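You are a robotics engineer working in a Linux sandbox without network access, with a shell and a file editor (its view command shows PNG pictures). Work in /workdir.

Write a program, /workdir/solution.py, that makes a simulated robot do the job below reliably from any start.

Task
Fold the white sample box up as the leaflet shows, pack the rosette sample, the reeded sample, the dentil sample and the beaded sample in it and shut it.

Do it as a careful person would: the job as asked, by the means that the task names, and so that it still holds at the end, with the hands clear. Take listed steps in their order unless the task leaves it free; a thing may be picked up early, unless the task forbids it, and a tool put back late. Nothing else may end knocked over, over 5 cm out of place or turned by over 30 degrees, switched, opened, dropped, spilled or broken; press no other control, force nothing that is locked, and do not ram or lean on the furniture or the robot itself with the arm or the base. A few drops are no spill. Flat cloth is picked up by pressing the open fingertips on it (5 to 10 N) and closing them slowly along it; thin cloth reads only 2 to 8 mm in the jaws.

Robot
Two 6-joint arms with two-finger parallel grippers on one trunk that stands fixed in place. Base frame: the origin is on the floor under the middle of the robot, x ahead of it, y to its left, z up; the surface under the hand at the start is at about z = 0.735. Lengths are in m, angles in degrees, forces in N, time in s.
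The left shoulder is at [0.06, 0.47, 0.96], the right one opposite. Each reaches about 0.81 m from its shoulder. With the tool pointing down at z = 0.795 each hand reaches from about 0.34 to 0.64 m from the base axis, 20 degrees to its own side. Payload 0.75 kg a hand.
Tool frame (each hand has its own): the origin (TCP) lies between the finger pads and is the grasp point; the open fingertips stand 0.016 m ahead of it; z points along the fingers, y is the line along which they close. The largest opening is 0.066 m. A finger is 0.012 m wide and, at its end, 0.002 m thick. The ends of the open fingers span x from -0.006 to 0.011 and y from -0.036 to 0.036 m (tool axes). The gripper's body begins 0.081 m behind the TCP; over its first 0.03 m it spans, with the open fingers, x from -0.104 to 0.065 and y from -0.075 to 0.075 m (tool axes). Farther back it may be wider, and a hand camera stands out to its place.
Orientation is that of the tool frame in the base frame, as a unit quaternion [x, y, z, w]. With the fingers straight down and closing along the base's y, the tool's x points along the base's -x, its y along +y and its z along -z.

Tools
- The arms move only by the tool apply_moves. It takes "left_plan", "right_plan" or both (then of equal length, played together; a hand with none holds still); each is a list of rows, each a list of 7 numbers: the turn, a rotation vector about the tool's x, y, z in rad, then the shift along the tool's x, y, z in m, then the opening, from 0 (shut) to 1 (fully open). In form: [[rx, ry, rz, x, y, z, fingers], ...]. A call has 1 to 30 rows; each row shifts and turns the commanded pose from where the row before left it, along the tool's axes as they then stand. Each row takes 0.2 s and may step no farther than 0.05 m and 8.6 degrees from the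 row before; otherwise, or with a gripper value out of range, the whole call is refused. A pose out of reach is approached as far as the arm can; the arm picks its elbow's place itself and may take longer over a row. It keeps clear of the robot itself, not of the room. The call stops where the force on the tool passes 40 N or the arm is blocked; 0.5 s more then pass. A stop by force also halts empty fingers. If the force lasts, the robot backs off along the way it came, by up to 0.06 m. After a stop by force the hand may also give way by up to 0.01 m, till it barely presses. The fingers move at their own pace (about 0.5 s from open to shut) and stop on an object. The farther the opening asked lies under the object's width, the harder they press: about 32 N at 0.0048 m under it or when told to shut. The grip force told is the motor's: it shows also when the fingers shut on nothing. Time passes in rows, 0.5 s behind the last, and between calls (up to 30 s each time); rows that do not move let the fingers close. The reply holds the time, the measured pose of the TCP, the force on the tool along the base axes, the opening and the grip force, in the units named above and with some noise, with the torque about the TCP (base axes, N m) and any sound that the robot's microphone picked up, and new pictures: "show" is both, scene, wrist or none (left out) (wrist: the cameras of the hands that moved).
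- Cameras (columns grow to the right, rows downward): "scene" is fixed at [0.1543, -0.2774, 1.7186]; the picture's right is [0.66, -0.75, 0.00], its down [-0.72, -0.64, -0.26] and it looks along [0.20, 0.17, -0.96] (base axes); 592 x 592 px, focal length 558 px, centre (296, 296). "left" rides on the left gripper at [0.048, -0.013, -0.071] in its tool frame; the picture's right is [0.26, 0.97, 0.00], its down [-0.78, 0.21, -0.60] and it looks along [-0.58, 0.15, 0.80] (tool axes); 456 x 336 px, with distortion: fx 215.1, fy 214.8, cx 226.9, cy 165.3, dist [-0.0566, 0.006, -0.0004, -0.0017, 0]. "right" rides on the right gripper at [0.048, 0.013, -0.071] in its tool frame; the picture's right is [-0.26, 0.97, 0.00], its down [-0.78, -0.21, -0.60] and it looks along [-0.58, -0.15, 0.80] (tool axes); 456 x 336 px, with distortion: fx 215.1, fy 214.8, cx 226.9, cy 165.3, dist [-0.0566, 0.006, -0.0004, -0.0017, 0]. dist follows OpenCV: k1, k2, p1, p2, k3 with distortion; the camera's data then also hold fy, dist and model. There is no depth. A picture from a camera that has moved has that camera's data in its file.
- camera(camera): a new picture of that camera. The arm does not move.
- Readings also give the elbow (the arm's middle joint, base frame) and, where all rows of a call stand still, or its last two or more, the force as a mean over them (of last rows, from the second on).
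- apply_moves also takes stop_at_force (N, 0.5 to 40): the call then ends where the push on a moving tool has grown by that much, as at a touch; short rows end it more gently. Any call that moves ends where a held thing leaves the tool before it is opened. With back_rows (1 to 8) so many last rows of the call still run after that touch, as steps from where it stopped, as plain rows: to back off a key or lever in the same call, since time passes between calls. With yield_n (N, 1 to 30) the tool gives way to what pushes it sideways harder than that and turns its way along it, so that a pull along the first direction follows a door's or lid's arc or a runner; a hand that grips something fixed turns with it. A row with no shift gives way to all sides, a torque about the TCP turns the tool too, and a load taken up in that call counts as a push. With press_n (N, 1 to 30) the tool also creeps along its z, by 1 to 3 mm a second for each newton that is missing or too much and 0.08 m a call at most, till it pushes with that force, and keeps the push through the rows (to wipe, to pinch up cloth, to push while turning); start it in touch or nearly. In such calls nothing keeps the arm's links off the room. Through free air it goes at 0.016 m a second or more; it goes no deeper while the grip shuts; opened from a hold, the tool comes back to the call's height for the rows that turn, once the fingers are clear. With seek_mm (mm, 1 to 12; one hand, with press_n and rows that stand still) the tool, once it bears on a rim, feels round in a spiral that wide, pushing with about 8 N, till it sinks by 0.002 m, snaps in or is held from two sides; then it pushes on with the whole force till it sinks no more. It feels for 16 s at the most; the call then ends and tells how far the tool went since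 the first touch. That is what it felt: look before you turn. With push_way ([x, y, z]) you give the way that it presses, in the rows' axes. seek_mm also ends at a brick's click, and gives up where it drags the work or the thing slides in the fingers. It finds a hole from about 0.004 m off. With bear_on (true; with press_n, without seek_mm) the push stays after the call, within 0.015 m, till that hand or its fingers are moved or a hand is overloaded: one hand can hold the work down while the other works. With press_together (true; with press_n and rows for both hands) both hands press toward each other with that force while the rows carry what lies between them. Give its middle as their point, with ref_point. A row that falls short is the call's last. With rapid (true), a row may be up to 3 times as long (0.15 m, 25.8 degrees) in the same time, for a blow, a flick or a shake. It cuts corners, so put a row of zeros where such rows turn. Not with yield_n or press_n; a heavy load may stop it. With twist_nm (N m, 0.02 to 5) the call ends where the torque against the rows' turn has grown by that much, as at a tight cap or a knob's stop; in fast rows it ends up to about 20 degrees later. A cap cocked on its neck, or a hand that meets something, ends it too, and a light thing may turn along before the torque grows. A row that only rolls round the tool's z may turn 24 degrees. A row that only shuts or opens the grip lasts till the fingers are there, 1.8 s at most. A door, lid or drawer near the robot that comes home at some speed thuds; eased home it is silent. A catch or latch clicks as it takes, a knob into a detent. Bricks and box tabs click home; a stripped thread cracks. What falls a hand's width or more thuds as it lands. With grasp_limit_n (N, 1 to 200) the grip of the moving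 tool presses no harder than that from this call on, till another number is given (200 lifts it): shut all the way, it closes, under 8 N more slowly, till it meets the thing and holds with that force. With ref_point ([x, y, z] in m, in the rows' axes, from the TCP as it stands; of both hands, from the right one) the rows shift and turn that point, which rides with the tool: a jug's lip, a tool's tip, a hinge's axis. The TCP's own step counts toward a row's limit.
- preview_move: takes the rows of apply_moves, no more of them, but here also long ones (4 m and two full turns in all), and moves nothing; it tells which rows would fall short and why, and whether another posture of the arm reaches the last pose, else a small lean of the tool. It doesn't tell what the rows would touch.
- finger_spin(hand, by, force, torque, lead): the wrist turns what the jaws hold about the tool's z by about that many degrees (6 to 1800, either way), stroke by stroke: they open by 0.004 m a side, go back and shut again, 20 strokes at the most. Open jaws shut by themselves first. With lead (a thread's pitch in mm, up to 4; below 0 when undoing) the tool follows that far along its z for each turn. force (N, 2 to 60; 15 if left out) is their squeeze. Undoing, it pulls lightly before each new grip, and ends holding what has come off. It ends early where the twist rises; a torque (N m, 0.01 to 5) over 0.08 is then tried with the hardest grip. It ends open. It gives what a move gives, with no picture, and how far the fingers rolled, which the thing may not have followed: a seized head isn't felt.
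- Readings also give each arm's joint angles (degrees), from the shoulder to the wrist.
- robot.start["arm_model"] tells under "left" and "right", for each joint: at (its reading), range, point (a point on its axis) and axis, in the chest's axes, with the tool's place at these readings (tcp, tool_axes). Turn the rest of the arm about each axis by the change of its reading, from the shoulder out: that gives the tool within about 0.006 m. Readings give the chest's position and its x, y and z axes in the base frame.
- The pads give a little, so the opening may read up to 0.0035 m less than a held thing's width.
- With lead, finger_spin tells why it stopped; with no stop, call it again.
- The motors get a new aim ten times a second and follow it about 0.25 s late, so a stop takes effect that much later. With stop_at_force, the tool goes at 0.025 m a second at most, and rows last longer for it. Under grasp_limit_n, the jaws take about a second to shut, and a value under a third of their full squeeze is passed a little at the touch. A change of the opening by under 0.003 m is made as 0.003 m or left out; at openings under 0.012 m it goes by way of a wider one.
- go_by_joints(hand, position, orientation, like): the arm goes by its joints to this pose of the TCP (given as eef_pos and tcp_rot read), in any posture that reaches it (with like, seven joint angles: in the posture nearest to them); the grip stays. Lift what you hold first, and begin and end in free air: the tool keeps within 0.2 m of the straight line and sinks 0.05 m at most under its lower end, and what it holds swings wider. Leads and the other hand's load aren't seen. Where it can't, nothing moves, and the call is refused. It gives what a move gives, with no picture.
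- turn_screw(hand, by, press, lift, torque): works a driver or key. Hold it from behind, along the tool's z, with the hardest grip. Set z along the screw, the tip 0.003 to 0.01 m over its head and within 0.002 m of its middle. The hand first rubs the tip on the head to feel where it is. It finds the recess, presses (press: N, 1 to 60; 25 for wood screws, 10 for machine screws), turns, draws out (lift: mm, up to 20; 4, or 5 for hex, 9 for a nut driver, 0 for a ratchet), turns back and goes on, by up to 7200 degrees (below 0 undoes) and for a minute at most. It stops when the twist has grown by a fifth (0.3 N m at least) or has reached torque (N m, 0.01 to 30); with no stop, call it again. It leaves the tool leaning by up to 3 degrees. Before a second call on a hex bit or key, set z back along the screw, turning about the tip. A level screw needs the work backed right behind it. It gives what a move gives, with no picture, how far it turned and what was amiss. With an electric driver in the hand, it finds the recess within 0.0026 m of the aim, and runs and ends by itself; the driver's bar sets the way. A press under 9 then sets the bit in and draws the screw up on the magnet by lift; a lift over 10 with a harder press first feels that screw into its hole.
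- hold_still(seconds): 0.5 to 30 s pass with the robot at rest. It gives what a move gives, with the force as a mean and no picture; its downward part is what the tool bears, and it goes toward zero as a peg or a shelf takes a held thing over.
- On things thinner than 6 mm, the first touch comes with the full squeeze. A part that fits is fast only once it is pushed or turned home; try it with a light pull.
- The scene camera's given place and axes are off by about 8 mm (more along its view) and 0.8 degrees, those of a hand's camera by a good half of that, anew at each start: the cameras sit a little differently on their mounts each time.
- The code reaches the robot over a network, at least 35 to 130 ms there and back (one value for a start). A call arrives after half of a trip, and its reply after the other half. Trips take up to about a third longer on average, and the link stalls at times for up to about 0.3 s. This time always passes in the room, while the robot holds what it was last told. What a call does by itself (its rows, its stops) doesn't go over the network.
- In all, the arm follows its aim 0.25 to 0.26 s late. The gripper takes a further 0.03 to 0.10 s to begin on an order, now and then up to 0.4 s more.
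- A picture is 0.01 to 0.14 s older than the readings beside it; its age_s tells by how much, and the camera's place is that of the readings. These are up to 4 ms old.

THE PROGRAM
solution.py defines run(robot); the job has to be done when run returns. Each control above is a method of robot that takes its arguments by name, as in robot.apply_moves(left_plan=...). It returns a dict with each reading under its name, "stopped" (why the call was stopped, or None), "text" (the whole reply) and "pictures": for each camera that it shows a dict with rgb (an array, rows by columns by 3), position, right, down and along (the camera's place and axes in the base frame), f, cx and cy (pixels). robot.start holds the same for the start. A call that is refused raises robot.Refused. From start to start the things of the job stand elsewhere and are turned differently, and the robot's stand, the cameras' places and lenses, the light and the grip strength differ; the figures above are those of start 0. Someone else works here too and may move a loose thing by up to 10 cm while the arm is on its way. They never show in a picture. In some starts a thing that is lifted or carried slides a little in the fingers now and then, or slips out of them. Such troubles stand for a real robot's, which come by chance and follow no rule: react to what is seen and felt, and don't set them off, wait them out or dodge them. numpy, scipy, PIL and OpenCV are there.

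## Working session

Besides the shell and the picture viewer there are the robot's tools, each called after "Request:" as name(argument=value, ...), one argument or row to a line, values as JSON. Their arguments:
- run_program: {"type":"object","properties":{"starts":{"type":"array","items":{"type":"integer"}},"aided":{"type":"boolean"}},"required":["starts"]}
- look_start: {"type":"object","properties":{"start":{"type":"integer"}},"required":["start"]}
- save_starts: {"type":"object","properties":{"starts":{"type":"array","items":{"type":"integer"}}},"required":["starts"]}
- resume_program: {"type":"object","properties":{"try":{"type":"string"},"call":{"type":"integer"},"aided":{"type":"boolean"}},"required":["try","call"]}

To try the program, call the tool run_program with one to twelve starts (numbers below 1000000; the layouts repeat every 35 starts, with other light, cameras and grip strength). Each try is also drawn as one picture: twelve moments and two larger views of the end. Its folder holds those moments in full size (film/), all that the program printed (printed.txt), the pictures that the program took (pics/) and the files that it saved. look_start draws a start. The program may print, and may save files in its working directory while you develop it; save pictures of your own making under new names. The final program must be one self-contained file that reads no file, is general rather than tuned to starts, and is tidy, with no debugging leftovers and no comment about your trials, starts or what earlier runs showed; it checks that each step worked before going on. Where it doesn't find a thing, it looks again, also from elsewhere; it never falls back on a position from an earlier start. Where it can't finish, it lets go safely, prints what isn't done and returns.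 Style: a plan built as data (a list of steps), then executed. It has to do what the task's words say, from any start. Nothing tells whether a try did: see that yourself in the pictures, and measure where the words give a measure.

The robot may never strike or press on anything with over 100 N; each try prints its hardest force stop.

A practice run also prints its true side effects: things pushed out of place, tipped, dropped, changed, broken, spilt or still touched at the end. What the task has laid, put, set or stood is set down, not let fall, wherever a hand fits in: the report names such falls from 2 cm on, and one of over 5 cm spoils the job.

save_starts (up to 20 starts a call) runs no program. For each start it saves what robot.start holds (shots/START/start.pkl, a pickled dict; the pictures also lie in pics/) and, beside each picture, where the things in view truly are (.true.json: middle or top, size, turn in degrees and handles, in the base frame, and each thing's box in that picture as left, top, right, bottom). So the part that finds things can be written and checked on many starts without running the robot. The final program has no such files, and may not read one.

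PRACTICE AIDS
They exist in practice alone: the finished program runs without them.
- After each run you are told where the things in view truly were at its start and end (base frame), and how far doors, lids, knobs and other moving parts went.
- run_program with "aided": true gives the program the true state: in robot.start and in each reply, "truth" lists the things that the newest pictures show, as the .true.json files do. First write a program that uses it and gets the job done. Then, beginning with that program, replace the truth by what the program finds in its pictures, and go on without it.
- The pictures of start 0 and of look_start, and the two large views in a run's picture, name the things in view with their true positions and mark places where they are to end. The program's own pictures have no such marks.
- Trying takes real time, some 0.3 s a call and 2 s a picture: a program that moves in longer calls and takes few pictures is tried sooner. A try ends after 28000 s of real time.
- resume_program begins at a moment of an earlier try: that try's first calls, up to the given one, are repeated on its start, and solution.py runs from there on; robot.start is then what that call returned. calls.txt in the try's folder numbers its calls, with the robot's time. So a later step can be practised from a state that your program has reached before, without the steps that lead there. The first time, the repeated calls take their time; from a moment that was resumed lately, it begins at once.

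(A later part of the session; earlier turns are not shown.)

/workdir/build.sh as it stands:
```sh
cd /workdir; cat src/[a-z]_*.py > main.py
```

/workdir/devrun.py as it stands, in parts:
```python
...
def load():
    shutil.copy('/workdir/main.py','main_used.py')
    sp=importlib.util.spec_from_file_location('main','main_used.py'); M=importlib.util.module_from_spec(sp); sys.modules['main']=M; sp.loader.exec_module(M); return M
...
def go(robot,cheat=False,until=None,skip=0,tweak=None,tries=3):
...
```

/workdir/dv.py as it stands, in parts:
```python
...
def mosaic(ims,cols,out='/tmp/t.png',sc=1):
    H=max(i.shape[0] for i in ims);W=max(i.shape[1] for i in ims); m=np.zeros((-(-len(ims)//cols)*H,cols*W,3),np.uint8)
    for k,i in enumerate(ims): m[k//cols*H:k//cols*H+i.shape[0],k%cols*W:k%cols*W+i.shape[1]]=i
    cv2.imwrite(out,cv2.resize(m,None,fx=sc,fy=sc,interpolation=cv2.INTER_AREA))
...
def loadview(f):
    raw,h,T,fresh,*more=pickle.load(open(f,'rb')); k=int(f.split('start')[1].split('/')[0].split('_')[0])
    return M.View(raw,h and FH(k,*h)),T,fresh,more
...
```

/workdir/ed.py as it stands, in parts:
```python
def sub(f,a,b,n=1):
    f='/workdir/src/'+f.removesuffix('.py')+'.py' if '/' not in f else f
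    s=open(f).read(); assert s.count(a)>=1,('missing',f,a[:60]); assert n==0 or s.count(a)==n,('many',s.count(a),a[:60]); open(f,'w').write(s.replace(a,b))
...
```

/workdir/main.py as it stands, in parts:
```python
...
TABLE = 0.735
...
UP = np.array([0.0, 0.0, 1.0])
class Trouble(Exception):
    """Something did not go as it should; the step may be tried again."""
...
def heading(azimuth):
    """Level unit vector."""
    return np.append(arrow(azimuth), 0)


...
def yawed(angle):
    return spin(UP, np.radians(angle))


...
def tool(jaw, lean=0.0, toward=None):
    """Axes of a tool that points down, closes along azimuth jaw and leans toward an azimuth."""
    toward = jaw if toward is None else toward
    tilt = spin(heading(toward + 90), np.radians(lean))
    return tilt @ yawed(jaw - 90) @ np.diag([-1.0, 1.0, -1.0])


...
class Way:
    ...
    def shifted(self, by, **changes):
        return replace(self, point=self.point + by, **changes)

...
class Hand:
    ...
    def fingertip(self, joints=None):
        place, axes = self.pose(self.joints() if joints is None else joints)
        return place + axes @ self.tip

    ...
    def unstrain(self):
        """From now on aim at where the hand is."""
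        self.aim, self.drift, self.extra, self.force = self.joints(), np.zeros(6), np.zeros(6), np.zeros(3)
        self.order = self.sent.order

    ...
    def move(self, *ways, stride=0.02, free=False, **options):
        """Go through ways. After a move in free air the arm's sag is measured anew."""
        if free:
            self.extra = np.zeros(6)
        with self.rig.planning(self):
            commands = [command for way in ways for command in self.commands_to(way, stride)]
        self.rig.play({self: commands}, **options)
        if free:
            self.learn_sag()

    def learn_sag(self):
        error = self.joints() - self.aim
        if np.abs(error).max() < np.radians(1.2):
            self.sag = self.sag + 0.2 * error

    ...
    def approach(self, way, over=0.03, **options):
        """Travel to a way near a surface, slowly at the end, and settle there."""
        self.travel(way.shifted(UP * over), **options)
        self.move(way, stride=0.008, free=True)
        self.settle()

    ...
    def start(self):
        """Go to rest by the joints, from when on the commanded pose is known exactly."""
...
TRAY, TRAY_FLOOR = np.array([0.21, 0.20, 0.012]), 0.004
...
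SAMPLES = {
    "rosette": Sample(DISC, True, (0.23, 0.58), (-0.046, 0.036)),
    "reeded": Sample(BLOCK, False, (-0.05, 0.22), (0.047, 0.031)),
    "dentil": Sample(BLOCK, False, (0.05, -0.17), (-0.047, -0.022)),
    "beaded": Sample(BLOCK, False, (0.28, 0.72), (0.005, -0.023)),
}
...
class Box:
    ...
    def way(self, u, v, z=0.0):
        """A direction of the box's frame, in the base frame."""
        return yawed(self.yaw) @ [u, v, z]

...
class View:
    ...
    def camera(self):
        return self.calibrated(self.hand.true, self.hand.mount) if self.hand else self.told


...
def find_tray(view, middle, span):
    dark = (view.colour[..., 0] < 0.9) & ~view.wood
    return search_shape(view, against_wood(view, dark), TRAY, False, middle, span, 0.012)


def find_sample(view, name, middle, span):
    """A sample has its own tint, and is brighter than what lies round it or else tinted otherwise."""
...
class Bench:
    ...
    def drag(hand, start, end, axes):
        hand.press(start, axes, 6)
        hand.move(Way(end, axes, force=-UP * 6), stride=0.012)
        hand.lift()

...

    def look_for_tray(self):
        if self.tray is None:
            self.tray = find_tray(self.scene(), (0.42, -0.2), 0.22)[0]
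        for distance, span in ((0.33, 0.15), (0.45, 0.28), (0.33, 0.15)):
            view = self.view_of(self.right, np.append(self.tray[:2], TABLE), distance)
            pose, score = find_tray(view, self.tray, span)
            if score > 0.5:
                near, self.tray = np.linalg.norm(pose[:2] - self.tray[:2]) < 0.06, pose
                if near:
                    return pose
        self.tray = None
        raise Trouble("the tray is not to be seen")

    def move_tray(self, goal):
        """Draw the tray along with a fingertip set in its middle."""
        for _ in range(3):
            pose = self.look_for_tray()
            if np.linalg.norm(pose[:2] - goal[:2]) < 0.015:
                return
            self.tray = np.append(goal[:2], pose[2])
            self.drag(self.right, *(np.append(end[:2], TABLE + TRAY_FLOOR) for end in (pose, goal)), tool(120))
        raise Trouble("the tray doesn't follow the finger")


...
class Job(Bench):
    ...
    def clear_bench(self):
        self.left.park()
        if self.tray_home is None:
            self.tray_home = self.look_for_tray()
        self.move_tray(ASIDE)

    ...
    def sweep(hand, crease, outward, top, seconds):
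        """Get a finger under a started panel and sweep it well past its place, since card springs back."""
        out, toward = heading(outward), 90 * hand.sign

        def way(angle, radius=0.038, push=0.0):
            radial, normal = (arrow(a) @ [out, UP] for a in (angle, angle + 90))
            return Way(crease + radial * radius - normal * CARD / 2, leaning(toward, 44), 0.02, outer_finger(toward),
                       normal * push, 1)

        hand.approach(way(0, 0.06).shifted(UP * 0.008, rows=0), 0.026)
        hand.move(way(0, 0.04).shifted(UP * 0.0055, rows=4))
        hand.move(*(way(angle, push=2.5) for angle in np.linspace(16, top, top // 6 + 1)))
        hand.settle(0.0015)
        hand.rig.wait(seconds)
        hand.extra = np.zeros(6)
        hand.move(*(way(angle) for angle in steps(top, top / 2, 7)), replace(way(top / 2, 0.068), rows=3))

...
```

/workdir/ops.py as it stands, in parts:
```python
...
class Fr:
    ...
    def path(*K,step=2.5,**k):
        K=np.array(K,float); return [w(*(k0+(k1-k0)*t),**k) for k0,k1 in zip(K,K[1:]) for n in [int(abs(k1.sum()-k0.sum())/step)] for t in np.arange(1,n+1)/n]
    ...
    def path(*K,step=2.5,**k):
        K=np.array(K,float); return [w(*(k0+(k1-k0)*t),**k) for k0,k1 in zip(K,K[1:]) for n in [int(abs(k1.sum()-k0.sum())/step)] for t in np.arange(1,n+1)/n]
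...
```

```bash
cd /workdir; for s in 191 192 193 194 195 196 197 198 199 200 202; do echo -n "$s: "; grep go_by runs/061_start$s/calls.txt | awk '{printf "%s(%s) ",$1,$2}'; echo; done; sed -n 1,165p src/c_vision.py
```

```text
191: 1(1.4) 2(2.9) 537(1157.6) 543(1165.6) 
192: 1(2.1) 2(3.4) 273(536.8) 275(539.9) 
193: 1(2.0) 2(3.4) 300(569.0) 304(575.9) 536(1085.9) 542(1093.6) 
194: 1(1.8) 2(3.0) 
195: 1(1.6) 2(3.2) 
196: 1(1.6) 2(3.1) 
197: 1(1.5) 2(2.8) 448(936.8) 454(944.8) 
198: 1(1.4) 2(2.9) 
199: 1(2.1) 2(3.4) 498(1046.5) 504(1054.5) 
200: 1(2.0) 2(3.2) 501(1009.8) 505(1015.5) 550(1112.0) 556(1120.1) 
202: 1(1.4) 2(3.1) 


# ------------------------------------------------------------------------------------ vision

def sample(image, pixels):
    """Values of an image at the nearest pixels; 0 outside it."""
    x, y = np.rint(pixels).astype(int).T
    inside = (x >= 0) & (y >= 0) & (x < image.shape[1]) & (y < image.shape[0])
    return (image[y * inside, x * inside].T * inside).T


@dataclass(frozen=True)
class Camera:
    place: np.ndarray
    axes: np.ndarray            # columns: right, down, along
    focal: np.ndarray
    centre: np.ndarray
    size: tuple                 # rows, columns
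    dist: tuple = (0.0,) * 5

    def nudged(self, change):
        """Shifted and turned a little, in the base frame's axes."""
        return replace(self, place=self.place + change[:3], axes=turned(change[3:6]) @ self.axes)

    def project(self, points):
        local = (points - self.place) @ self.axes
        x, y = np.clip(local[..., :2] / np.maximum(local[..., 2:], 0.001), -3, 3).T
        k1, k2, p1, p2, k3 = self.dist
        r = np.minimum(x * x + y * y, 4)
        swell = 1 + r * (k1 + r * (k2 + r * k3))
        return np.array([x * swell + 2 * p1 * x * y + p2 * (r + 2 * x * x),
                         y * swell + p1 * (r + 2 * y * y) + 2 * p2 * x * y]).T * self.focal + self.centre

    def cover(self, box):
        """Masks of what the box covers, and of what its unlit faces do."""
        points, _, unlit = box.rim(self.place)
        pixels, masks = np.rint(self.project(points) * 16).astype(np.int32), np.zeros((2, *self.size), np.uint8)
        for panel, dark in enumerate(unlit):
            for mask in masks[:1 + dark]:
                cv2.fillPoly(mask, [pixels[RIM_PANEL == panel]], 1, shift=4)
        return masks.view(bool)

    def silhouette(self, box):
        """Which rim points stand against the background, their pixels and their outward normals.
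        Unlit faces take the table's colour, so their outline is left out."""
        (points, ways, unlit), (covered, dark) = box.rim(self.place), self.cover(box)
        pixels = self.project(points)
        along = self.project(points + ways * 0.001) - pixels
        normals = along[:, ::-1] * [-1, 1] / (np.linalg.norm(along, axis=1, keepdims=True) + 1e-9)
        clear = sample(~covered, pixels + 2 * normals) & sample(~covered, pixels + 4 * normals)
        chosen = np.nonzero(clear & ~unlit[RIM_PANEL] & ~sample(dark, pixels - normals))[0]
        return chosen, pixels[chosen], normals[chosen]


class View:
    """A picture, with its pixels told apart as card or wood."""

    def __init__(self, picture, hand=None):
        rgb = cv2.GaussianBlur(np.asarray(picture["rgb"], np.float32), (0, 0), 0.8) + 2
        self.hand = hand
        axes = np.array([picture[name] for name in ("right", "down", "along")]).T
        self.told = Camera(np.array(picture["position"]), Rotation.from_matrix(axes).as_matrix(),
                           np.array([picture["f"], picture.get("fy", picture["f"])]),
                           np.array([picture["cx"], picture["cy"]]) - 0.5,
                           rgb.shape[:2], tuple(picture.get("dist", Camera.dist)))
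        self.joints = hand and hand.joints()
        self.colour = np.float32(rgb / self.wood_colour(rgb))
        red, _, blue = np.moveaxis(self.colour, 2, 0)
        paleness = np.log(blue / red)
        sheen = self.local_mean(paleness, (np.abs(paleness) < 0.32) & (red > 0.3))
        self.card = (paleness > np.maximum(0.25, sheen + 0.18)) & (blue > 0.6)
        self.wood = (np.abs(paleness - sheen) < 0.16) & (red > 0.3)
        self.edges, self.normals = self.find_edges(blue - red)
        self.trees = {}

    @staticmethod
    def wood_colour(rgb):
        """The table is the broad warm thing in every picture."""
        pixels = rgb[::3, ::3].reshape(-1, 3)
        pixels = pixels[pixels[:, 0] > 0.45 * np.percentile(pixels[:, 0], 90)]
        ratio = pixels[:, 2] / pixels[:, 0]
        return np.median(pixels[ratio < np.percentile(ratio, 15) * 1.2], axis=0)

    @staticmethod
    def local_mean(values, mask):
        total, count = (cv2.GaussianBlur(np.float32(part), (0, 0), 20) for part in (values * mask, mask))
        return total / (count + 0.03)

    def find_edges(self, pale):
        """Points where card meets wood, finer than a pixel, with their normals toward the wood."""
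        slope = np.dstack([cv2.Sobel(pale, cv2.CV_32F, *order) / 8 for order in ((1, 0), (0, 1))])
        steep = np.linalg.norm(slope, axis=2)
        y, x = np.nonzero(steep[3:-3, 3:-3] > 0.04) + np.array([[3], [3]])
        points, normals = np.column_stack([x, y]), -slope[y, x] / steep[y, x, None]
        before, here, after = (ndimage.map_coordinates(steep, (points + d * normals).T[::-1], order=1)
                               for d in (-1, 0, 1))
        points = points + normals * (0.5 * (before - after) / np.minimum(before - 2 * here + after, -1e-6))[:, None]
        keep = ((here >= before) & (here > after) & sample(self.card, points - 2 * normals)
                & (sample(self.wood, points + 2.5 * normals) | sample(self.wood, points + 4 * normals)))
        return points[keep], normals[keep]

    def nearest_edges(self, pixels, normals, weight):
        """For each pixel the nearest edge point that faces much the same way, and how far off it is."""
        if weight not in self.trees:
            self.trees[weight] = cKDTree(np.hstack([self.edges, self.normals * weight]))
        gaps, nearest = self.trees[weight].query(np.hstack([pixels, normals * weight]))
        return gaps, np.vstack([self.edges, [0, 0]])[nearest]

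    def calibrated(self, true_arm, mount):
        """The camera's true place, given the true arm and the camera's own error on its mount."""
        (read, read_axes), (true, true_axes) = (arm.forward(self.joints)[:2] for arm in (self.hand.arm, true_arm))
        turn = true_axes @ read_axes.T
        camera = replace(self.told, place=true + turn @ (self.told.place - read), axes=turn @ self.told.axes)
        return camera.nudged(np.append(true_axes @ mount[:3], true_axes @ mount[3:]))

    @property
    def camera(self):
        return self.calibrated(self.hand.true, self.hand.mount) if self.hand else self.told


def against_wood(view, inside):
    """A vote for an outline that has a mask within it and wood round it."""
    return lambda inner, outer: (sample(inside, inner) & sample(view.wood, outer)) - 0.7 * sample(view.wood, inner)


def search(view, vote, points, outward, middle, spans, strides):
    """The pose on a grid at which an outline gets the best votes, and its score."""
    xs, ys, yaws = (m + np.arange(-span, span + stride / 2, stride)
                    for m, span, stride in zip(middle, (spans[0], *spans), (strides[0], *strides)))
    grid, camera, scores = np.array([(x, y, 0) for x in xs for y in ys]), view.camera, []
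    for yaw in yaws:
        inner, outer = (camera.project((grid[:, None] + (points + d * outward) @ yawed(yaw).T).reshape(-1, 3))
                        for d in (-1, 1))
        scores.append(vote(inner, outer).reshape(len(grid), -1).mean(axis=1))
    scores = np.array(scores)
    turns, cells = np.nonzero(scores >= scores.max() - 0.02)
    poses, best = np.column_stack([grid[cells, :2], yaws[turns]]), scores[turns, cells].argmax()
    close = (np.abs(poses - poses[best]) < 4.5 * np.array([strides[0], *strides])).all(axis=1)
    return poses[close].mean(axis=0), scores.max()


def search_box(view, box, spans, strides):
    """Look for the box, folded as it is, round where it was."""
    above = Camera(5 * UP, np.diag([1.0, -1, -1]), np.full(2, 2000.0), np.full(2, 200.0), (400, 400))
    model = box.placed((0, 0, 0))
    chosen, _, normals = above.silhouette(model)
    pick = np.linspace(0, len(chosen) - 1, 90).astype(int)
    outward = np.column_stack([normals[pick] * [1, -1], np.zeros(len(pick))]) * max(0.006, strides[0])
    pose, score = search(view, against_wood(view, view.card), model.rim(above.place)[0][chosen[pick]], outward,
                         box.pose, spans, strides)
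    return box.placed(pose), score


def search_shape(view, vote, size, rounded, middle, span, stride):
    """Look for the top of a block or a disc, first coarsely, then finely."""
    if rounded:
        outward = np.array([heading(a) for a in range(0, 360, 10)])
        points = outward * size[0] / 2
    else:
        corners = np.array([(1, -1), (1, 1), (-1, 1), (-1, -1)]) * size[:2] / 2
        points, ways = (np.pad(part, ((0, 0), (0, 1))) for part in dotted(corners, size[0] / 12))
        points, outward = points - ways * (points * ways).sum(axis=1, keepdims=True) * 0.25, np.cross(ways, UP)
    points = points + UP * (TABLE + size[2])
    pose, _ = search(view, vote, points, outward * stride, (*middle[:2], 0),
                     (span, 0 if rounded else 90), (stride, 10))
```

```bash
cd /workdir; sed -n 165,210p src/c_vision.py; grep -n "TRAY\|SAMPLES\|Sample" -A0 src/b_box.py src/c_vision.py; grep -n "^SAMPLES" -B8 -A10 src/*.py | cut -d- -f3- | head -40; sed -n 285,304p runs/061_start193/calls.txt | tr '\n' ';'; echo; sed -n 255,276p runs/061_start192/calls.txt | tr '\n' ';'; echo; sed -n 485,502p runs/061_start200/calls.txt | tr '\n' ';'
```

```text
                     (span, 0 if rounded else 90), (stride, 10))
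    return max((search(view, vote, points, outward * stride * 0.45, pose + [0, 0, turn],
                       (1.4 * stride, 0 if rounded else 12), (stride / 5, 1.5)) for turn in (0, 90)),
               key=lambda found: found[1])


def find_tray(view, middle, span):
    dark = (view.colour[..., 0] < 0.9) & ~view.wood
    return search_shape(view, against_wood(view, dark), TRAY, False, middle, span, 0.012)


def find_sample(view, name, middle, span):
    """A sample has its own tint, and is brighter than what lies round it or else tinted otherwise."""
    kind = SAMPLES[name]
    red, green, blue = np.moveaxis(np.log(cv2.medianBlur(view.colour, 5)), 2, 0)
    off_tint = np.hypot((green - red - kind.tint[0]) / 0.09, (blue - red - kind.tint[1]) / 0.2)
    brightness = np.maximum(red, green)
    likeness, likely = brightness - 0.4 * np.minimum(off_tint, 3), (off_tint < 1.5) & (brightness > -0.8)

    def vote(inner, outer):
        return sample(likely, inner) * np.tanh((sample(likeness, inner) - sample(likeness, outer)) / 0.35)

    return search_shape(view, vote, kind.size + UP * TRAY_FLOOR, kind.rounded, middle, span, 0.006)


def relief(view, pose, half):
    """The pattern of light and shade at the height of a sample's top, so many millimetres round a pose."""
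    u, v = np.meshgrid(*(np.arange(-n, n + 1) / 1000 for n in half))
    points = np.dstack([u, v, 0 * u]).reshape(-1, 3) @ yawed(pose[2]).T + [*pose[:2], TABLE + CARD + BLOCK[2]]
    shade = np.log(sample(view.colour[..., 1], view.camera.project(points)) + 0.1).reshape(u.shape)
    return np.tanh((cv2.GaussianBlur(shade, (0, 0), 0.8) - cv2.GaussianBlur(shade, (0, 0), 3.5)) / 0.08)


def find_relief(view, pattern, middle, span=45):
    """Look for a sample by the pattern on its top, which tells it even from white card."""
    found = []
    for pose in middle + np.outer(range(-30, 31, 5), UP):
        around = relief(view, pose, np.array(pattern.shape[::-1]) // 2 + span)
        _, score, _, pixel = cv2.minMaxLoc(cv2.matchTemplate(around, pattern, cv2.TM_CCOEFF_NORMED))
        found.append((pose + yawed(pose[2]) @ np.append(np.array(pixel) - span, 0) / 1000, score))
    return max(found, key=lambda hit: hit[1])


Fit = namedtuple("Fit", "box camera information matched agreement")


src/b_box.py:5:TRAY, TRAY_FLOOR = np.array([0.21, 0.20, 0.012]), 0.004
--
src/b_box.py:9:Sample = namedtuple("Sample", "size rounded tint slot")
src/b_box.py:10:SAMPLES = {
src/b_box.py:11:    "rosette": Sample(DISC, True, (0.23, 0.58), (-0.046, 0.036)),
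src/b_box.py:12:    "reeded": Sample(BLOCK, False, (-0.05, 0.22), (0.047, 0.031)),
src/b_box.py:13:    "dentil": Sample(BLOCK, False, (0.05, -0.17), (-0.047, -0.022)),
src/b_box.py:14:    "beaded": Sample(BLOCK, False, (0.28, 0.72), (0.005, -0.023)),
--
src/c_vision.py:173:    return search_shape(view, against_wood(view, dark), TRAY, False, middle, span, 0.012)
--
src/c_vision.py:178:    kind = SAMPLES[name]
--
src/c_vision.py:187:    return search_shape(view, vote, kind.size + UP * TRAY_FLOOR, kind.rounded, middle, span, 0.006)

# -------------------------------------------------------------------------------- the things

TRAY, TRAY_FLOOR = np.array([0.21, 0.20, 0.012]), 0.004
BLOCK, DISC = np.array([0.056, 0.036, 0.018]), np.array([0.044, 0.044, 0.017])

# A tint is the log of green over red and of blue over red, against the table's. A slot is a place (u, v).
Sample = namedtuple("Sample", "size rounded tint slot")
src/b_box.py:10:SAMPLES = {
    "rosette": Sample(DISC, True, (0.23, 0.58), (-0.046, 0.036)),
    "reeded": Sample(BLOCK, False, (-0.05, 0.22), (0.047, 0.031)),
    "dentil": Sample(BLOCK, False, (0.05, -0.17), (-0.047, -0.022)),
    "beaded": Sample(BLOCK, False, (0.28, 0.72), (0.005, -0.023)),
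}

SIDE, EAR, FRONT, BACK, LID, WING, FLAP = 0.0916, 0.068, -0.0715, 0.0717, 0.1184, 0.087, 0.252
FOLD, INNER = -0.1187, -0.1252      # the two hinges along the top of the front wall
SIDES = {1: "right", -1: "left"}

285 544.8 s hold_still;286 544.9 s camera;287 548.4 s apply_moves;288 549.7 s apply_moves;289 550.5 s apply_moves;290 551.2 s apply_moves;291 553.0 s apply_moves;292 555.5 s apply_moves;293 556.6 s hold_still;294 556.6 s camera;295 561.4 s apply_moves;296 562.8 s apply_moves;297 563.5 s apply_moves;298 564.8 s apply_moves;299 568.2 s apply_moves;300 569.0 s go_by_joints;301 570.2 s apply_moves;302 571.3 s apply_moves;303 575.1 s apply_moves;304 575.9 s go_by_joints;
255 505.6 s apply_moves;256 507.1 s apply_moves;257 507.9 s apply_moves;258 508.7 s apply_moves;259 509.5 s apply_moves;260 511.2 s apply_moves;261 512.6 s apply_moves;262 513.6 s apply_moves;263 519.9 s apply_moves;264 524.7 s apply_moves;265 526.2 s apply_moves;266 528.0 s apply_moves;267 530.5 s apply_moves;268 531.6 s hold_still;269 531.7 s camera;270 534.0 s apply_moves;271 535.1 s hold_still;272 535.2 s camera;273 536.8 s go_by_joints;274 539.0 s apply_moves;275 539.9 s go_by_joints;276 542.5 s apply_moves;
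485 973.4 s hold_still;486 973.5 s camera;487 975.8 s apply_moves;488 976.8 s hold_still;489 976.9 s camera;490 983.3 s apply_moves;491 984.0 s apply_moves;492 984.8 s apply_moves;493 985.5 s apply_moves;494 989.0 s apply_moves;495 992.1 s apply_moves;496 995.1 s apply_moves;497 998.1 s apply_moves;498 999.1 s apply_moves;499 1005.7 s apply_moves;500 1009.1 s apply_moves;501 1009.8 s go_by_joints;502 1010.8 s apply_moves;
```

```bash
cd /workdir; cat > solution.py <<'E'
def run(robot):
    print(robot.start['text'])
    for c in ('scene','left','right'): o=robot.camera(camera=c)
E
```

```text
(no output)
```

Request:
resume_program(
  try="061_start193",
  call=298,
)

```text
start 193: the program ran to its end; ended at 565 s after 3 calls; force stops 1, the hardest at 58 N; side effects: sample tray was pushed out of place; sample box is still touched; sample box right side is still touched; picture: runs/064_start193/film.png
truly, at the start (base frame, m): white sample box middle [0.38, 0.21, 0.736], turned -8.0 degrees; rosette sample middle [0.391, -0.24, 0.748], turned 124.0 degrees; white sample box inside top [0.38, 0.212, 0.738], turned -8.0 degrees; reeded sample middle [0.341, -0.166, 0.748], turned 128.0 degrees; dentil sample middle [0.322, -0.288, 0.748], turned 119.0 degrees; beaded sample middle [0.271, -0.213, 0.748], turned 127.0 degrees; white sample box inner wall middle [0.359, 0.063, 0.736], turned to 0.0 degrees (shut 90.0, open 0.0); white sample box wall top middle [0.363, 0.09, 0.736], turned to -0.0 degrees (shut 90.0, open 0.0); white sample box front wall middle [0.366, 0.116, 0.736], turned to -0.0 degrees (shut 90.0, open 0.0); white sample box left front ear middle [0.252, 0.13, 0.736], turned to -0.0 degrees (shut 90.0, open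 0.0); white sample box right front ear middle [0.48, 0.098, 0.736], turned to -0.0 degrees (shut 90.0, open 0.0); sample tray middle [0.331, -0.227, 0.741], turned 124.0 degrees; white sample box left side middle [0.266, 0.227, 0.736], turned to 0.0 degrees (shut 90.0, open 0.0); white sample box right side middle [0.494, 0.194, 0.736], turned to 0.0 degrees (shut 90.0, open 0.0); white sample box back wall middle [0.393, 0.305, 0.736], turned to -0.0 degrees (shut 90.0, open 0.0); white sample box left back ear middle [0.279, 0.32, 0.736], turned to 0.0 degrees (shut 90.0, open 0.0)
truly, at the end (base frame, m): white sample box middle [0.316, -0.023, 0.736], turned -95.0 degrees; rosette sample middle [0.473, -0.438, 0.748], turned 124.0 degrees; white sample box inside top [0.318, -0.023, 0.738], turned -95.0 degrees; reeded sample middle [0.423, -0.363, 0.748], turned 128.0 degrees; dentil sample middle [0.404, -0.485, 0.748], turned 119.0 degrees; beaded sample middle [0.353, -0.411, 0.748], turned 127.0 degrees; white sample box right side middle [0.306, -0.136, 0.743], turned to 16.5 degrees (shut 90.0, open 0.0); white sample box left side middle [0.324, 0.071, 0.76], turned to 83.4 degrees (shut 90.0, open 0.0); white sample box back wall middle [0.411, -0.031, 0.736], turned to 0.0 degrees (shut 90.0, open 0.0); white sample box right back ear middle [0.4, -0.145, 0.743], turned to 0.3 degrees (shut 90.0, open 0.0); white sample box front wall middle [0.221, -0.014, 0.737], turned to 0.1 degrees (shut 90.0, open 0.0); white sample box left back ear middle [0.419, 0.067, 0.759], turned to -9.0 degrees (shut 90.0, open 0.0); white sample box left front ear middle [0.228, 0.085, 0.759], turned to -9.0 degrees (shut 90.0, open 0.0); white sample box lid middle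 [0.5, -0.039, 0.736], turned to -0.0 degrees (shut 90.0, open 0.0); white sample box right lid wing middle [0.494, -0.144, 0.737], turned to 0.3 degrees (shut 90.0, open 0.0); white sample box left lid wing middle [0.513, 0.065, 0.737], turned to 1.2 degrees (shut 90.0, open 0.0)
truly, parts that move: white sample box inner wall turns from 90 (shut) to 0 (open) degrees: 0 at the start, 0 to 0 on the way, -0 at the end; white sample box wall top turns from 90 (shut) to 0 (open) degrees: -0 at the start, -0.1 to -0 on the way, -0.1 at the end; white sample box front wall turns from 90 (shut) to 0 (open) degrees: -0 at the start, -0 to 0.4 on the way, 0.1 at the end; white sample box left front ear turns from 90 (shut) to 0 (open) degrees: -0 at the start, -25.6 to 0.3 on the way, -9 at the end; white sample box right front ear turns from 90 (shut) to 0 (open) degrees: -0 at the start, -0 to 0.3 on the way, 0.2 at the end; white sample box left side turns from 90 (shut) to 0 (open) degrees: 0 at the start, 0 to 145.5 on the way, 83.4 at the end; white sample box right side turns from 90 (shut) to 0 (open) degrees: 0 at the start, 0 to 52.6 on the way, 16.5 at the end; white sample box back wall turns from 90 (shut) to 0 (open) degrees: -0 at the start, -0.1 to 0.3 on the way, 0 at the end
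time_s: 564.8
left_eef_pos: [0.3206, -0.0165, 0.7535]
left_tcp_rot: [0.008, 0.982, -0.19, -0.011]
left_contact_force: [2.2, -1.0, 1.9]
left_ft_torque: [0.07, 0.07, -0.04]
left_opening: 0.0
left_finger_force: 9.8
left_joint angles: [57.2, 45.8, 0.0, 83.0, 22.7, 35.5, 39.4]
left_elbow: [0.199, 0.2541, 1.1268]
right_eef_pos: [0.303, -0.1675, 0.7564]
right_tcp_rot: [-0.036, 0.925, 0.378, -0.01]
right_contact_force: [3.4, 3.9, -0.2]
right_ft_torque: [-0.32, -0.12, -0.21]
right_opening: 0.0201
right_finger_force: 0.1
right_joint angles: [32.8, 31.6, 0.0, 130.4, 99.4, 38.4, -64.9]
right_elbow: [0.2352, -0.3569, 1.1838]
right joints allow a turn about the tool's z of: [240.0, -110.0]
chest position: [-0.0001, 0.0002, 0.96]
chest axes: [[1.0, 0.0001, 0.0001], [-0.0001, 1.0, 0.0], [-0.0001, 0.0, 1.0]]
stops so far: 1, the hardest at 58 N
stopped in row 4 (right hand): the force on the tool passed its limit at 58 N (the readings are from after the stop); the commanded pose is now the measured one
```

```bash
cd /workdir; ls runs/064_start193/pics runs/064_start193/film; python - <<'E'
import cv2,numpy as np,glob
fs=sorted(glob.glob('runs/064_start193/pics/*.png'))[-3:]; print(fs)
from dv import mosaic
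ims=[cv2.imread(f) for f in fs]
ims=[cv2.resize(i,(592,int(592*i.shape[0]/i.shape[1]))) for i in ims]
mosaic([np.clip(i*1.4,0,255).astype(np.uint8) for i in ims],3,'/tmp/t2.png',0.85)
import pickle,main as M
s=pickle.load(open('shots/18/start.pkl','rb')); print(s['arm_model']['right']['range'])
E
grep -h "fold_side>sweep:1333" runs/060_start*/log.txt | cut -c1-120
```

```text
runs/064_start193/film:
00_0s.png
01_31s.png
02_60s.png
03_94s.png
04_123s.png
05_156s.png
06_197s.png
07_247s.png
08_309s.png
09_410s.png
10_507s.png
11_565s.png

runs/064_start193/pics:
344_scene.json
344_scene.png
345_left.json
345_left.png
346_right.json
346_right.png
['runs/064_start193/pics/344_scene.png', 'runs/064_start193/pics/345_left.png', 'runs/064_start193/pics/346_right.png']
[[-175.0, 175.0], [-104.0, 70.0], [0.0, 0.0], [2.0, 178.0], [-175.0, 175.0], [-105.0, 126.0], [-175.0, 175.0]]
214 fold_side>sweep:1333 L e[ 0.4  1.1 -0.4] F[-7  8  6] op20.5/0 | 
248 fold_side>sweep:1333 R e[-0.8 -1.2 -2.4] F[-7 -7  7] op20.0/0 | 
287 fold_side>sweep:1333 L e[ 2.5  1.1 -0.4] F[-7  7  7] op19.8/0 | 
322 fold_side>sweep:1333 R e[ 0.  -1.3 -0.7] F[-6 -6  7] op20.1/0 | 
230 fold_side>sweep:1333 L e[-1.1  0.6 -0.4] F[-7  8  7] op20.3/0 | 
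259 fold_side>sweep:1333 R e[ 0.3 -0.1 -0. ] F[-6 -6  6] op20.3/0 | 
263 fold_side>sweep:1333 L e[-0.7  0.3 -1.4] F[-6  7  7] op19.5/0 | @=0.321,-0.015,-92
295 fold_side>sweep:1333 R e[-0.7 -0.4 -0.6] F[-8 -6  6] op20.0/0 | 
251 fold_side>sweep:1333 L e[-0.2 -0.3  0.4] F[-7  8  6] op19.9/0 | 
280 fold_side>sweep:1333 R e[ 0.6 -1.1 -1.7] F[-7 -5  7] op19.9/0 | 
236 fold_side>sweep:1333 L e[ 0.8  1.2 -0. ] F[-7  8  7] op19.5/0 | 
264 fold_side>sweep:1333 R e[ 0.4 -0.3 -0.4] F[-7 -6  7] op19.8/0 | 
212 fold_side>sweep:1333 L e[ 1.   0.9 -0.9] F[-5  7  6] op20.0/0 | 
240 fold_side>sweep:1333 R e[ 1.2  0.3 -0.8] F[-7 -5  6] op20.0/0 | 
232 fold_side>sweep:1333 L e[ 1.4 -0.5 -0.1] F[-6  7  6] op20.3/0 | 
266 fold_side>sweep:1333 R e[-1.2 -0.3 -2.2] F[-7 -6  7] op20.1/0 | 
214 fold_side>sweep:1333 L e[-0.2  0.7  0.3] F[-6  7  7] op19.9/0 | 
243 fold_side>sweep:1333 R e[ 1.  -0.5 -1.4] F[-5 -6  7] op20.4/0 | 
199 fold_side>sweep:1333 L e[-0.3 -0.4  1.3] F[-6  7  6] op19.9/0 | 
227 fold_side>sweep:1333 R e[-0.9  1.3  1. ] F[-4 -5  7] op19.9/0 | 
266 fold_side>sweep:1333 L e[-1.6  0.3 -1.2] F[-7  7  7] op20.0/0 | 
294 fold_side>sweep:1333 R e[ 0.2  0.4 -1.1] F[-7 -7  7] op20.3/0 | @=0.324,-0.022,-91
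206 fold_side>sweep:1333 L e[-1.9  1.3 -3.5] F[-7  8  6] op20.4/0 | 
240 fold_side>sweep:1333 R e[-2.6 -2.1 -2.9] F[-7 -6  7] op20.4/0 | 
```

View /tmp/t2.png

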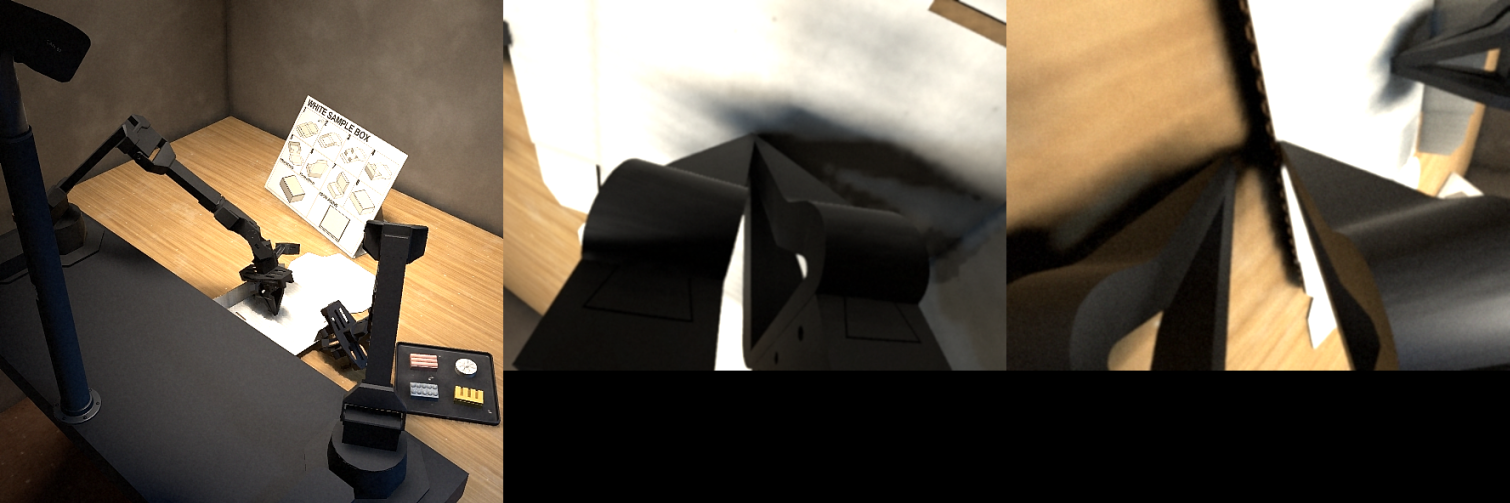

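```bash
cd /workdir; grep -n "free=True" /tmp/final_v3.py | cut -c1-130; python - <<'E'
import re,glob,collections,numpy as np
S=collections.defaultdict(list)
for r in glob.glob('runs/060_start*')+glob.glob('runs/05[3-9]_start*'):
    try: src=open(r+'/main_used.py').read().split('\n'); L=open(r+'/log.txt').read()
    except: continue
    for n,fn,ln,e in re.findall(r'^(\d+) (\S+):(\d+) [LR] e\[(.*?)\]',L,re.M):
        line=src[int(ln)-1]
        if 'free=True' in line: S[fn.split('>')[-1]+' '+line.strip()[:60]].append(([float(x) for x in e.split()],r[-12:],n))
for k,v in S.items():
    a=np.array([x[0] for x in v]); i=a[:,2].argmax(); print(f'{k:75s} n{len(a)} z {a[:,2].min():.1f}..{a[:,2].max():.1f} p99 {np.percentile(a[:,2],99):.1f} norm max {np.linalg.norm(a,axis=1).max():.1f}',v[i][1:])
E
```

```text
366:        self.move(way, stride=0.008, free=True)
373:        self.move(way.shifted(UP * 0.006, rows=0), stride=0.008, free=True)
1185:        hand.move(ready, stride=0.011, free=True)
1289:        hand.move(way.shifted(UP * 0.005), stride=0.008, free=True)
1590:                hand.move(way.shifted(UP * 0.026), near, stride=0.03, free=True)
1592:                hand.move(near.shifted(UP * 0.035), slot.shifted(UP * 0.062), free=True)
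1593:            hand.move(slot.shifted(UP * 0.012), stride=0.012, free=True)
1624:        hand.move(first, stride=0.012, free=True)
1653:        hand.move(hand.aimed().backed(0.06), over.shifted(box.way(0, -0.08)), over, free=True)
press self.move(way.shifted(UP * 0.006, rows=0), stride=0.008, fre          n367 z -5.3..5.8 p99 4.7 norm max 8.3 ('/053_start61', '402')
pinch_up hand.move(way.shifted(UP * 0.005), stride=0.008, free=True)        n108 z -2.8..2.2 p99 2.1 norm max 5.1 ('060_start188', '178')
approach self.move(way, stride=0.008, free=True)                            n110 z -1.1..22.7 p99 2.3 norm max 26.7 ('/053_start57', '789')
grip hand.move(ready, stride=0.011, free=True)                              n307 z -3.3..6.4 p99 2.9 norm max 6.8 ('/053_start56', '492')
pack hand.move(way.shifted(UP * 0.026), near, stride=0.03, free=T           n85 z -2.8..1.8 p99 1.5 norm max 111.1 ('060_start187', '659')
pack hand.move(near.shifted(UP * 0.035), slot.shifted(UP * 0.062)           n84 z -1.6..3.1 p99 3.0 norm max 4.5 ('/053_start58', '698')
pack hand.move(slot.shifted(UP * 0.012), stride=0.012, free=True)           n84 z -2.0..3.0 p99 2.9 norm max 4.3 ('/053_start60', '645')
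lower_lid hand.move(first, stride=0.012, free=True)                         n21 z -2.7..2.4 p99 2.1 norm max 4.2 ('/053_start60', '742')
tuck_flap hand.move(hand.aimed().backed(0.06), over.shifted(box.way(0,      n21 z -0.8..2.0 p99 1.9 norm max 2.7 ('/053_start57', '762')
```

```bash
cd /workdir; cat > /tmp/e.py <<'E'
def sub(F,a,b):
    F='/workdir/src/'+F; s=open(F).read(); assert s.count(a)==1,a; open(F,'w').write(s.replace(a,b))
sub('a_base.py','''        """Go through ways. After a move in free air the arm's sag is measured anew."""''','''        """Go through ways. A move through free air has to arrive, and shows the arm's sag anew."""''')
sub('a_base.py','''        if free:
            self.learn_sag()

''','''        if free:
            if self.fingertip()[2] > self.fingertip(self.aim)[2] + 0.008:
                self.unstrain()
                raise Trouble("the fingers have come down on something")
            self.learn_sag()

''')
sub('c_vision.py','''def relief(view, pose, half):''','''def bare_spot(view, tray):
    """The point of the tray's floor that is nearest to its middle and well clear of the samples."""
    offsets = np.array([(x, y, 0) for x in range(-60, 61, 5) for y in range(-60, 61, 5)]) / 1000
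    points, room = offsets @ yawed(tray[2]).T + [*tray[:2], TABLE + TRAY_FLOOR], 0.02
    for name, kind in SAMPLES.items():
        pose, score = find_sample(view, name, tray, 0.11)
        if score > 0.45:
            beyond = np.abs((points - pose) @ yawed(pose[2]))[:, :2] - kind.size[:2] / 2
            room = np.minimum(room, np.linalg.norm(np.maximum(beyond, 0), axis=1))
    return points[np.argmax(room - 0.05 * np.linalg.norm(offsets, axis=1))]


def relief(view, pose, half):''')
sub('e_job.py','''    def look_for_tray(self):
''','''    def look_for_tray(self):
        """Bring the tray's pose up to date, and return a picture that shows it well."""
''')
sub('e_job.py','''                if near:
                    return pose
''','''                if near:
                    return view
''')
sub('e_job.py','''        """Draw the tray along with a fingertip set in its middle."""
        for _ in range(3):
            pose = self.look_for_tray()
            if np.linalg.norm(pose[:2] - goal[:2]) < 0.015:
                return
            self.tray = np.append(goal[:2], pose[2])
            self.drag(self.right, *(np.append(end[:2], TABLE + TRAY_FLOOR) for end in (pose, goal)), tool(120))
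''','''        """Draw the tray along with a fingertip set between the samples."""
        for _ in range(3):
            view = self.look_for_tray()
            shift = np.append(goal[:2] - self.tray[:2], 0)
            if np.linalg.norm(shift) < 0.015:
                return
            spot = bare_spot(view, self.tray)
            self.drag(self.right, spot, spot + shift, tool(120))
            self.tray = self.tray + shift
''')
sub('f_fold.py','''            self.tray_home = self.look_for_tray()
''','''            self.look_for_tray()
            self.tray_home = self.tray
''')
sub('f_fold.py','''        hand.approach(way(0, 0.06).shifted(UP * 0.008, rows=0), 0.026)
        hand.move(way(0, 0.04).shifted(UP * 0.0055, rows=4))
''','''        hand.approach(way(0, 0.06).shifted(UP * 0.008, opening=0.028, rows=0), 0.026)
        hand.move(way(0, 0.04).shifted(UP * 0.0055, opening=0.028, rows=4))
''')
E
python /tmp/e.py; sh build.sh; awk 'length>120' main.py; grep -n "look_for_tray" main.py; cat > t42.py <<'E'
from dv import *
from multiprocessing import Pool
def one(run):
    out=run[-3:]
    for f in sorted(glob.glob(run+'/views/*_tray.pkl')):
        v,T,fresh,more=loadview(f)
        if not v.hand: continue
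        p,s=M.find_tray(v,*more[0])
        if s<.5: continue
        t=time.process_time(); q=M.bare_spot(v,p); t=time.process_time()-t
        sc=[M.find_sample(v,n,p,.11)[1] for n in M.SAMPLES]
        out+=f" | {np.round((q[:2]-p[:2])*1e3).astype(int)} {min(sc):.2f}-{max(sc):.2f} {t:.1f}s"
    return out
with Pool(2) as p:
    for o in p.imap(one,sorted(glob.glob('runs/060_start*'))): print(o,flush=True)
E
python t42.py
```

```text
1219:    def look_for_tray(self):
1236:            view = self.look_for_tray()
1292:            self.look_for_tray()
176 | [0 0] 0.78-1.00 0.9s | [0 0] 0.94-1.00 0.8s | [0 0] 0.94-1.00 0.9s | [0 0] 0.43-0.52 0.8s | [0 0] 0.47-0.52 0.6s
177 | [0 0] 0.94-1.00 0.9s | [0 0] 0.95-1.00 0.8s | [0 0] 0.93-1.00 0.9s | [0 0] 0.47-0.54 0.6s | [0 0] 0.48-0.53 0.6s
178 | [0 0] 0.96-1.00 0.7s | [0 0] 0.96-1.00 0.8s | [0 0] 0.96-1.00 0.6s | [0 0] 0.51-0.54 0.6s | [0 0] 0.48-0.54 0.6s
179 | [0 0] 0.97-1.00 0.7s | [0 0] 0.96-1.00 0.7s | [0 0] 0.90-1.00 0.6s | [0 0] 0.46-0.52 0.9s | [0 0] 0.45-0.52 0.6s
180 | [0 0] 0.98-1.00 0.6s | [0 0] 0.97-1.00 0.6s | [0 0] 0.93-1.00 0.6s | [0 0] 0.44-0.56 0.7s | [0 0] 0.46-0.55 0.7s
182 | [0 0] 0.86-1.00 0.6s | [0 0] 0.86-1.00 0.6s | [0 0] 0.88-1.00 0.6s | [0 0] 0.49-0.53 0.6s | [0 0] 0.50-0.54 0.6s
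183 | [0 0] 0.95-1.00 0.6s | [0 0] 0.93-1.00 0.7s | [0 0] 0.90-1.00 0.6s | [0 0] 0.34-0.58 0.6s | [0 0] 0.48-0.56 0.6s
185 | [0 0] 0.88-1.00 0.6s | [0 0] 0.92-1.00 0.8s | [0 0] 0.94-1.00 0.8s | [0 0] 0.48-0.52 0.6s | [0 0] 0.48-0.52 0.6s
186 | [0 0] 0.97-1.00 0.8s | [0 0] 0.97-1.00 0.8s | [0 0] 0.95-1.00 0.9s | [0 0] 0.42-0.55 0.8s | [0 0] 0.48-0.63 0.8s
187 | [0 0] 0.91-1.00 0.7s | [0 0] 0.93-1.00 0.9s | [0 0] 0.94-1.00 0.9s | [0 0] 0.50-0.53 0.9s | [0 0] 0.37-0.55 0.8s
188 | [0 0] 0.92-1.00 0.8s | [0 0] 0.91-1.00 0.8s | [0 0] 0.93-1.00 0.8s | [0 0] 0.48-0.51 0.8s | [0 0] 0.48-0.52 0.8s
190 | [0 0] 0.94-1.00 0.8s | [0 0] 0.93-1.00 0.8s | [0 0] 0.86-1.00 0.9s | [0 0] 0.35-0.53 0.8s | [0 0] 0.40-0.59 0.9s
```

```bash
cd /workdir; python - <<'E'
F='src/c_vision.py'; s=open(F).read(); a='''        if score > 0.45:
            beyond'''; assert s.count(a)==1; open(F,'w').write(s.replace(a,a.replace('0.45','0.7')))
E
sh build.sh; cat > solution.py <<'E'
import sys; sys.path.insert(0,'/workdir')
import devrun, numpy as np
def tweak(M,job,P):
    calls=[]; real=M.bare_spot
    def spot(view,tray):
        calls.append(1); p=real(view,tray)
        if len(calls)==1: return np.r_[P.T['beaded sample']['centre'][:2],p[2]]
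        return p+0.04*M.heading(P.T['sample tray']['yaw'])
    M.bare_spot=spot
def run(robot): devrun.go(robot,cheat=False,until=2,tweak=tweak)
E
```

```text
(no output)
```

Request:
run_program(
  starts=[197,202],
  aided=true,
)

```text
start 197: the program ran to its end; ended at 121 s after 65 calls; force stops 0; side effects: sample tray was pushed out of place; picture: runs/065_start197/film.png
truly, at the start (base frame, m): white sample box middle [0.294, 0.191, 0.736], turned -96.0 degrees; rosette sample middle [0.34, -0.202, 0.748], turned -3.0 degrees; white sample box inside top [0.296, 0.191, 0.738], turned -96.0 degrees; reeded sample middle [0.43, -0.207, 0.748], turned 1.0 degrees; dentil sample middle [0.344, -0.118, 0.748], turned -8.0 degrees; beaded sample middle [0.434, -0.123, 0.748], turned 0.0 degrees; sample tray middle [0.387, -0.163, 0.741], turned -3.0 degrees; white sample box back wall middle [0.389, 0.181, 0.736], turned to -0.0 degrees (shut 90.0, open 0.0); white sample box lid middle [0.478, 0.172, 0.736], turned to 0.0 degrees (shut 90.0, open 0.0); white sample box right back ear middle [0.376, 0.067, 0.736], turned to 0.0 degrees (shut 90.0, open 0.0); white sample box left back ear middle [0.4, 0.295, 0.736], turned to 0.0 degrees (shut 90.0, open 0.0); white sample box right side middle [0.282, 0.077, 0.736], turned to 0.0 degrees (shut 90.0, open 0.0); white sample box right lid wing middle [0.47, 0.067, 0.736], turned to 0.0 degrees (shut 90.0, open 0.0); white sample box left side middle [0.306, 0.306, 0.736], turned to 0.0 degrees (shut 90.0, open 0.0); white sample box left lid wing middle [0.492, 0.275, 0.736], turned to 0.0 degrees (shut 90.0, open 0.0); white sample box front wall middle [0.199, 0.201, 0.736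], turned to -0.0 degrees (shut 90.0, open 0.0)
truly, at the end (base frame, m): white sample box middle [0.294, 0.191, 0.736], turned -96.0 degrees; rosette sample middle [0.37, -0.467, 0.748], turned -3.0 degrees; white sample box inside top [0.296, 0.191, 0.738], turned -96.0 degrees; reeded sample middle [0.46, -0.472, 0.748], turned 1.0 degrees; dentil sample middle [0.375, -0.383, 0.748], turned -8.0 degrees; beaded sample middle [0.466, -0.387, 0.748], turned -1.0 degrees; white sample box left side middle [0.306, 0.306, 0.736], turned to 0.0 degrees (shut 90.0, open 0.0); white sample box left back ear middle [0.4, 0.295, 0.736], turned to 0.0 degrees (shut 90.0, open 0.0); white sample box back wall middle [0.389, 0.181, 0.736], turned to -0.0 degrees (shut 90.0, open 0.0); sample tray middle [0.418, -0.427, 0.741], turned -3.0 degrees; white sample box left front ear middle [0.209, 0.316, 0.736], turned to -0.0 degrees (shut 90.0, open 0.0); white sample box left lid wing middle [0.492, 0.275, 0.736], turned to 0.0 degrees (shut 90.0, open 0.0); white sample box front wall middle [0.199, 0.201, 0.736], turned to -0.0 degrees (shut 90.0, open 0.0); white sample box wall top middle [0.173, 0.204, 0.736], turned to -0.0 degrees (shut 90.0, open 0.0); white sample box lid middle [0.478, 0.172, 0.736], turned to 0.0 degrees (shut 90.0, open 0.0); white sample box inner wall middle [0.146, 0.207, 0.736], turned to 0.0 degrees (shut 90.0, open 0.0)
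truly, parts that move: white sample box back wall turns from 90 (shut) to 0 (open) degrees: -0 at the start, -0 to -0 on the way, -0 at the end; white sample box lid turns from 90 (shut) to 0 (open) degrees: 0 at the start, 0 to 0 on the way, 0 at the end; white sample box right back ear turns from 90 (shut) to 0 (open) degrees: 0 at the start, 0 to 0 on the way, 0 at the end; white sample box left back ear turns from 90 (shut) to 0 (open) degrees: 0 at the start, 0 to 0 on the way, 0 at the end; white sample box right side turns from 90 (shut) to 0 (open) degrees: 0 at the start, 0 to 0 on the way, 0 at the end; white sample box right lid wing turns from 90 (shut) to 0 (open) degrees: 0 at the start, 0 to 0 on the way, 0 at the end; white sample box left side turns from 90 (shut) to 0 (open) degrees: 0 at the start, 0 to 0 on the way, 0 at the end; white sample box left lid wing turns from 90 (shut) to 0 (open) degrees: 0 at the start, 0 to 0 on the way, 0 at the end
draw the tray aside: the fingers have come down on something

start 202: the program ran to its end; ended at 135 s after 61 calls; force stops 0; side effects: sample tray was pushed out of place; picture: runs/065_start202/film.png
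truly, at the start (base frame, m): white sample box middle [0.302, 0.226, 0.736], turned -88.0 degrees; rosette sample middle [0.404, -0.022, 0.748], turned -135.0 degrees; white sample box inside top [0.304, 0.226, 0.738], turned -88.0 degrees; reeded sample middle [0.34, -0.086, 0.748], turned -131.0 degrees; dentil sample middle [0.463, -0.082, 0.748], turned -140.0 degrees; beaded sample middle [0.4, -0.145, 0.748], turned -132.0 degrees; white sample box back wall middle [0.397, 0.23, 0.736], turned to -0.0 degrees (shut 90.0, open 0.0); white sample box lid middle [0.487, 0.234, 0.736], turned to 0.0 degrees (shut 90.0, open 0.0); white sample box left back ear middle [0.392, 0.345, 0.736], turned to 0.0 degrees (shut 90.0, open 0.0); sample tray middle [0.402, -0.084, 0.741], turned -135.0 degrees; white sample box left lid wing middle [0.486, 0.339, 0.736], turned to 0.0 degrees (shut 90.0, open 0.0); white sample box right back ear middle [0.402, 0.115, 0.736], turned to 0.0 degrees (shut 90.0, open 0.0); white sample box right lid wing middle [0.495, 0.129, 0.736], turned to 0.0 degrees (shut 90.0, open 0.0); white sample box left side middle [0.297, 0.341, 0.736], turned to 0.0 degrees (shut 90.0, open 0.0); white sample box lid flap middle [0.573, 0.237, 0.736], turned to 0.0 degrees (shut 90.0, open 0.0); white sample box right side middle [0.307, 0.111, 0.736], turned to 0.0 degrees (shut 90.0, open 0.0)
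truly, at the end (base frame, m): white sample box middle [0.302, 0.226, 0.736], turned -88.0 degrees; rosette sample middle [0.419, -0.365, 0.748], turned -136.0 degrees; white sample box inside top [0.304, 0.226, 0.738], turned -88.0 degrees; reeded sample middle [0.355, -0.428, 0.748], turned -132.0 degrees; dentil sample middle [0.478, -0.425, 0.748], turned -141.0 degrees; beaded sample middle [0.411, -0.447, 0.748], turned -136.0 degrees; white sample box left side middle [0.297, 0.341, 0.736], turned to 0.0 degrees (shut 90.0, open 0.0); white sample box left back ear middle [0.392, 0.345, 0.736], turned to 0.0 degrees (shut 90.0, open 0.0); white sample box back wall middle [0.397, 0.23, 0.736], turned to -0.0 degrees (shut 90.0, open 0.0); sample tray middle [0.416, -0.426, 0.741], turned -136.0 degrees; white sample box left front ear middle [0.2, 0.337, 0.736], turned to -0.0 degrees (shut 90.0, open 0.0); white sample box left lid wing middle [0.486, 0.339, 0.736], turned to 0.0 degrees (shut 90.0, open 0.0); white sample box front wall middle [0.207, 0.222, 0.736], turned to -0.0 degrees (shut 90.0, open 0.0); white sample box lid middle [0.487, 0.234, 0.736], turned to 0.0 degrees (shut 90.0, open 0.0); white sample box wall top middle [0.18, 0.221, 0.736], turned to -0.0 degrees (shut 90.0, open 0.0); white sample box right side middle [0.307, 0.111, 0.736], turned to 0.0 degrees (shut 90.0, open 0.0)
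truly, parts that move: white sample box back wall turns from 90 (shut) to 0 (open) degrees: -0 at the start, -0 to -0 on the way, -0 at the end; white sample box lid turns from 90 (shut) to 0 (open) degrees: 0 at the start, 0 to 0 on the way, 0 at the end; white sample box left back ear turns from 90 (shut) to 0 (open) degrees: 0 at the start, 0 to 0 on the way, 0 at the end; white sample box left lid wing turns from 90 (shut) to 0 (open) degrees: 0 at the start, 0 to 0 on the way, 0 at the end; white sample box right back ear turns from 90 (shut) to 0 (open) degrees: 0 at the start, 0 to 0 on the way, 0 at the end; white sample box right lid wing turns from 90 (shut) to 0 (open) degrees: 0 at the start, 0 to 0 on the way, 0 at the end; white sample box left side turns from 90 (shut) to 0 (open) degrees: 0 at the start, 0 to 0 on the way, 0 at the end; white sample box lid flap turns from 90 (shut) to 0 (open) degrees: 0 at the start, 0 to 0 on the way, 0 at the end
```

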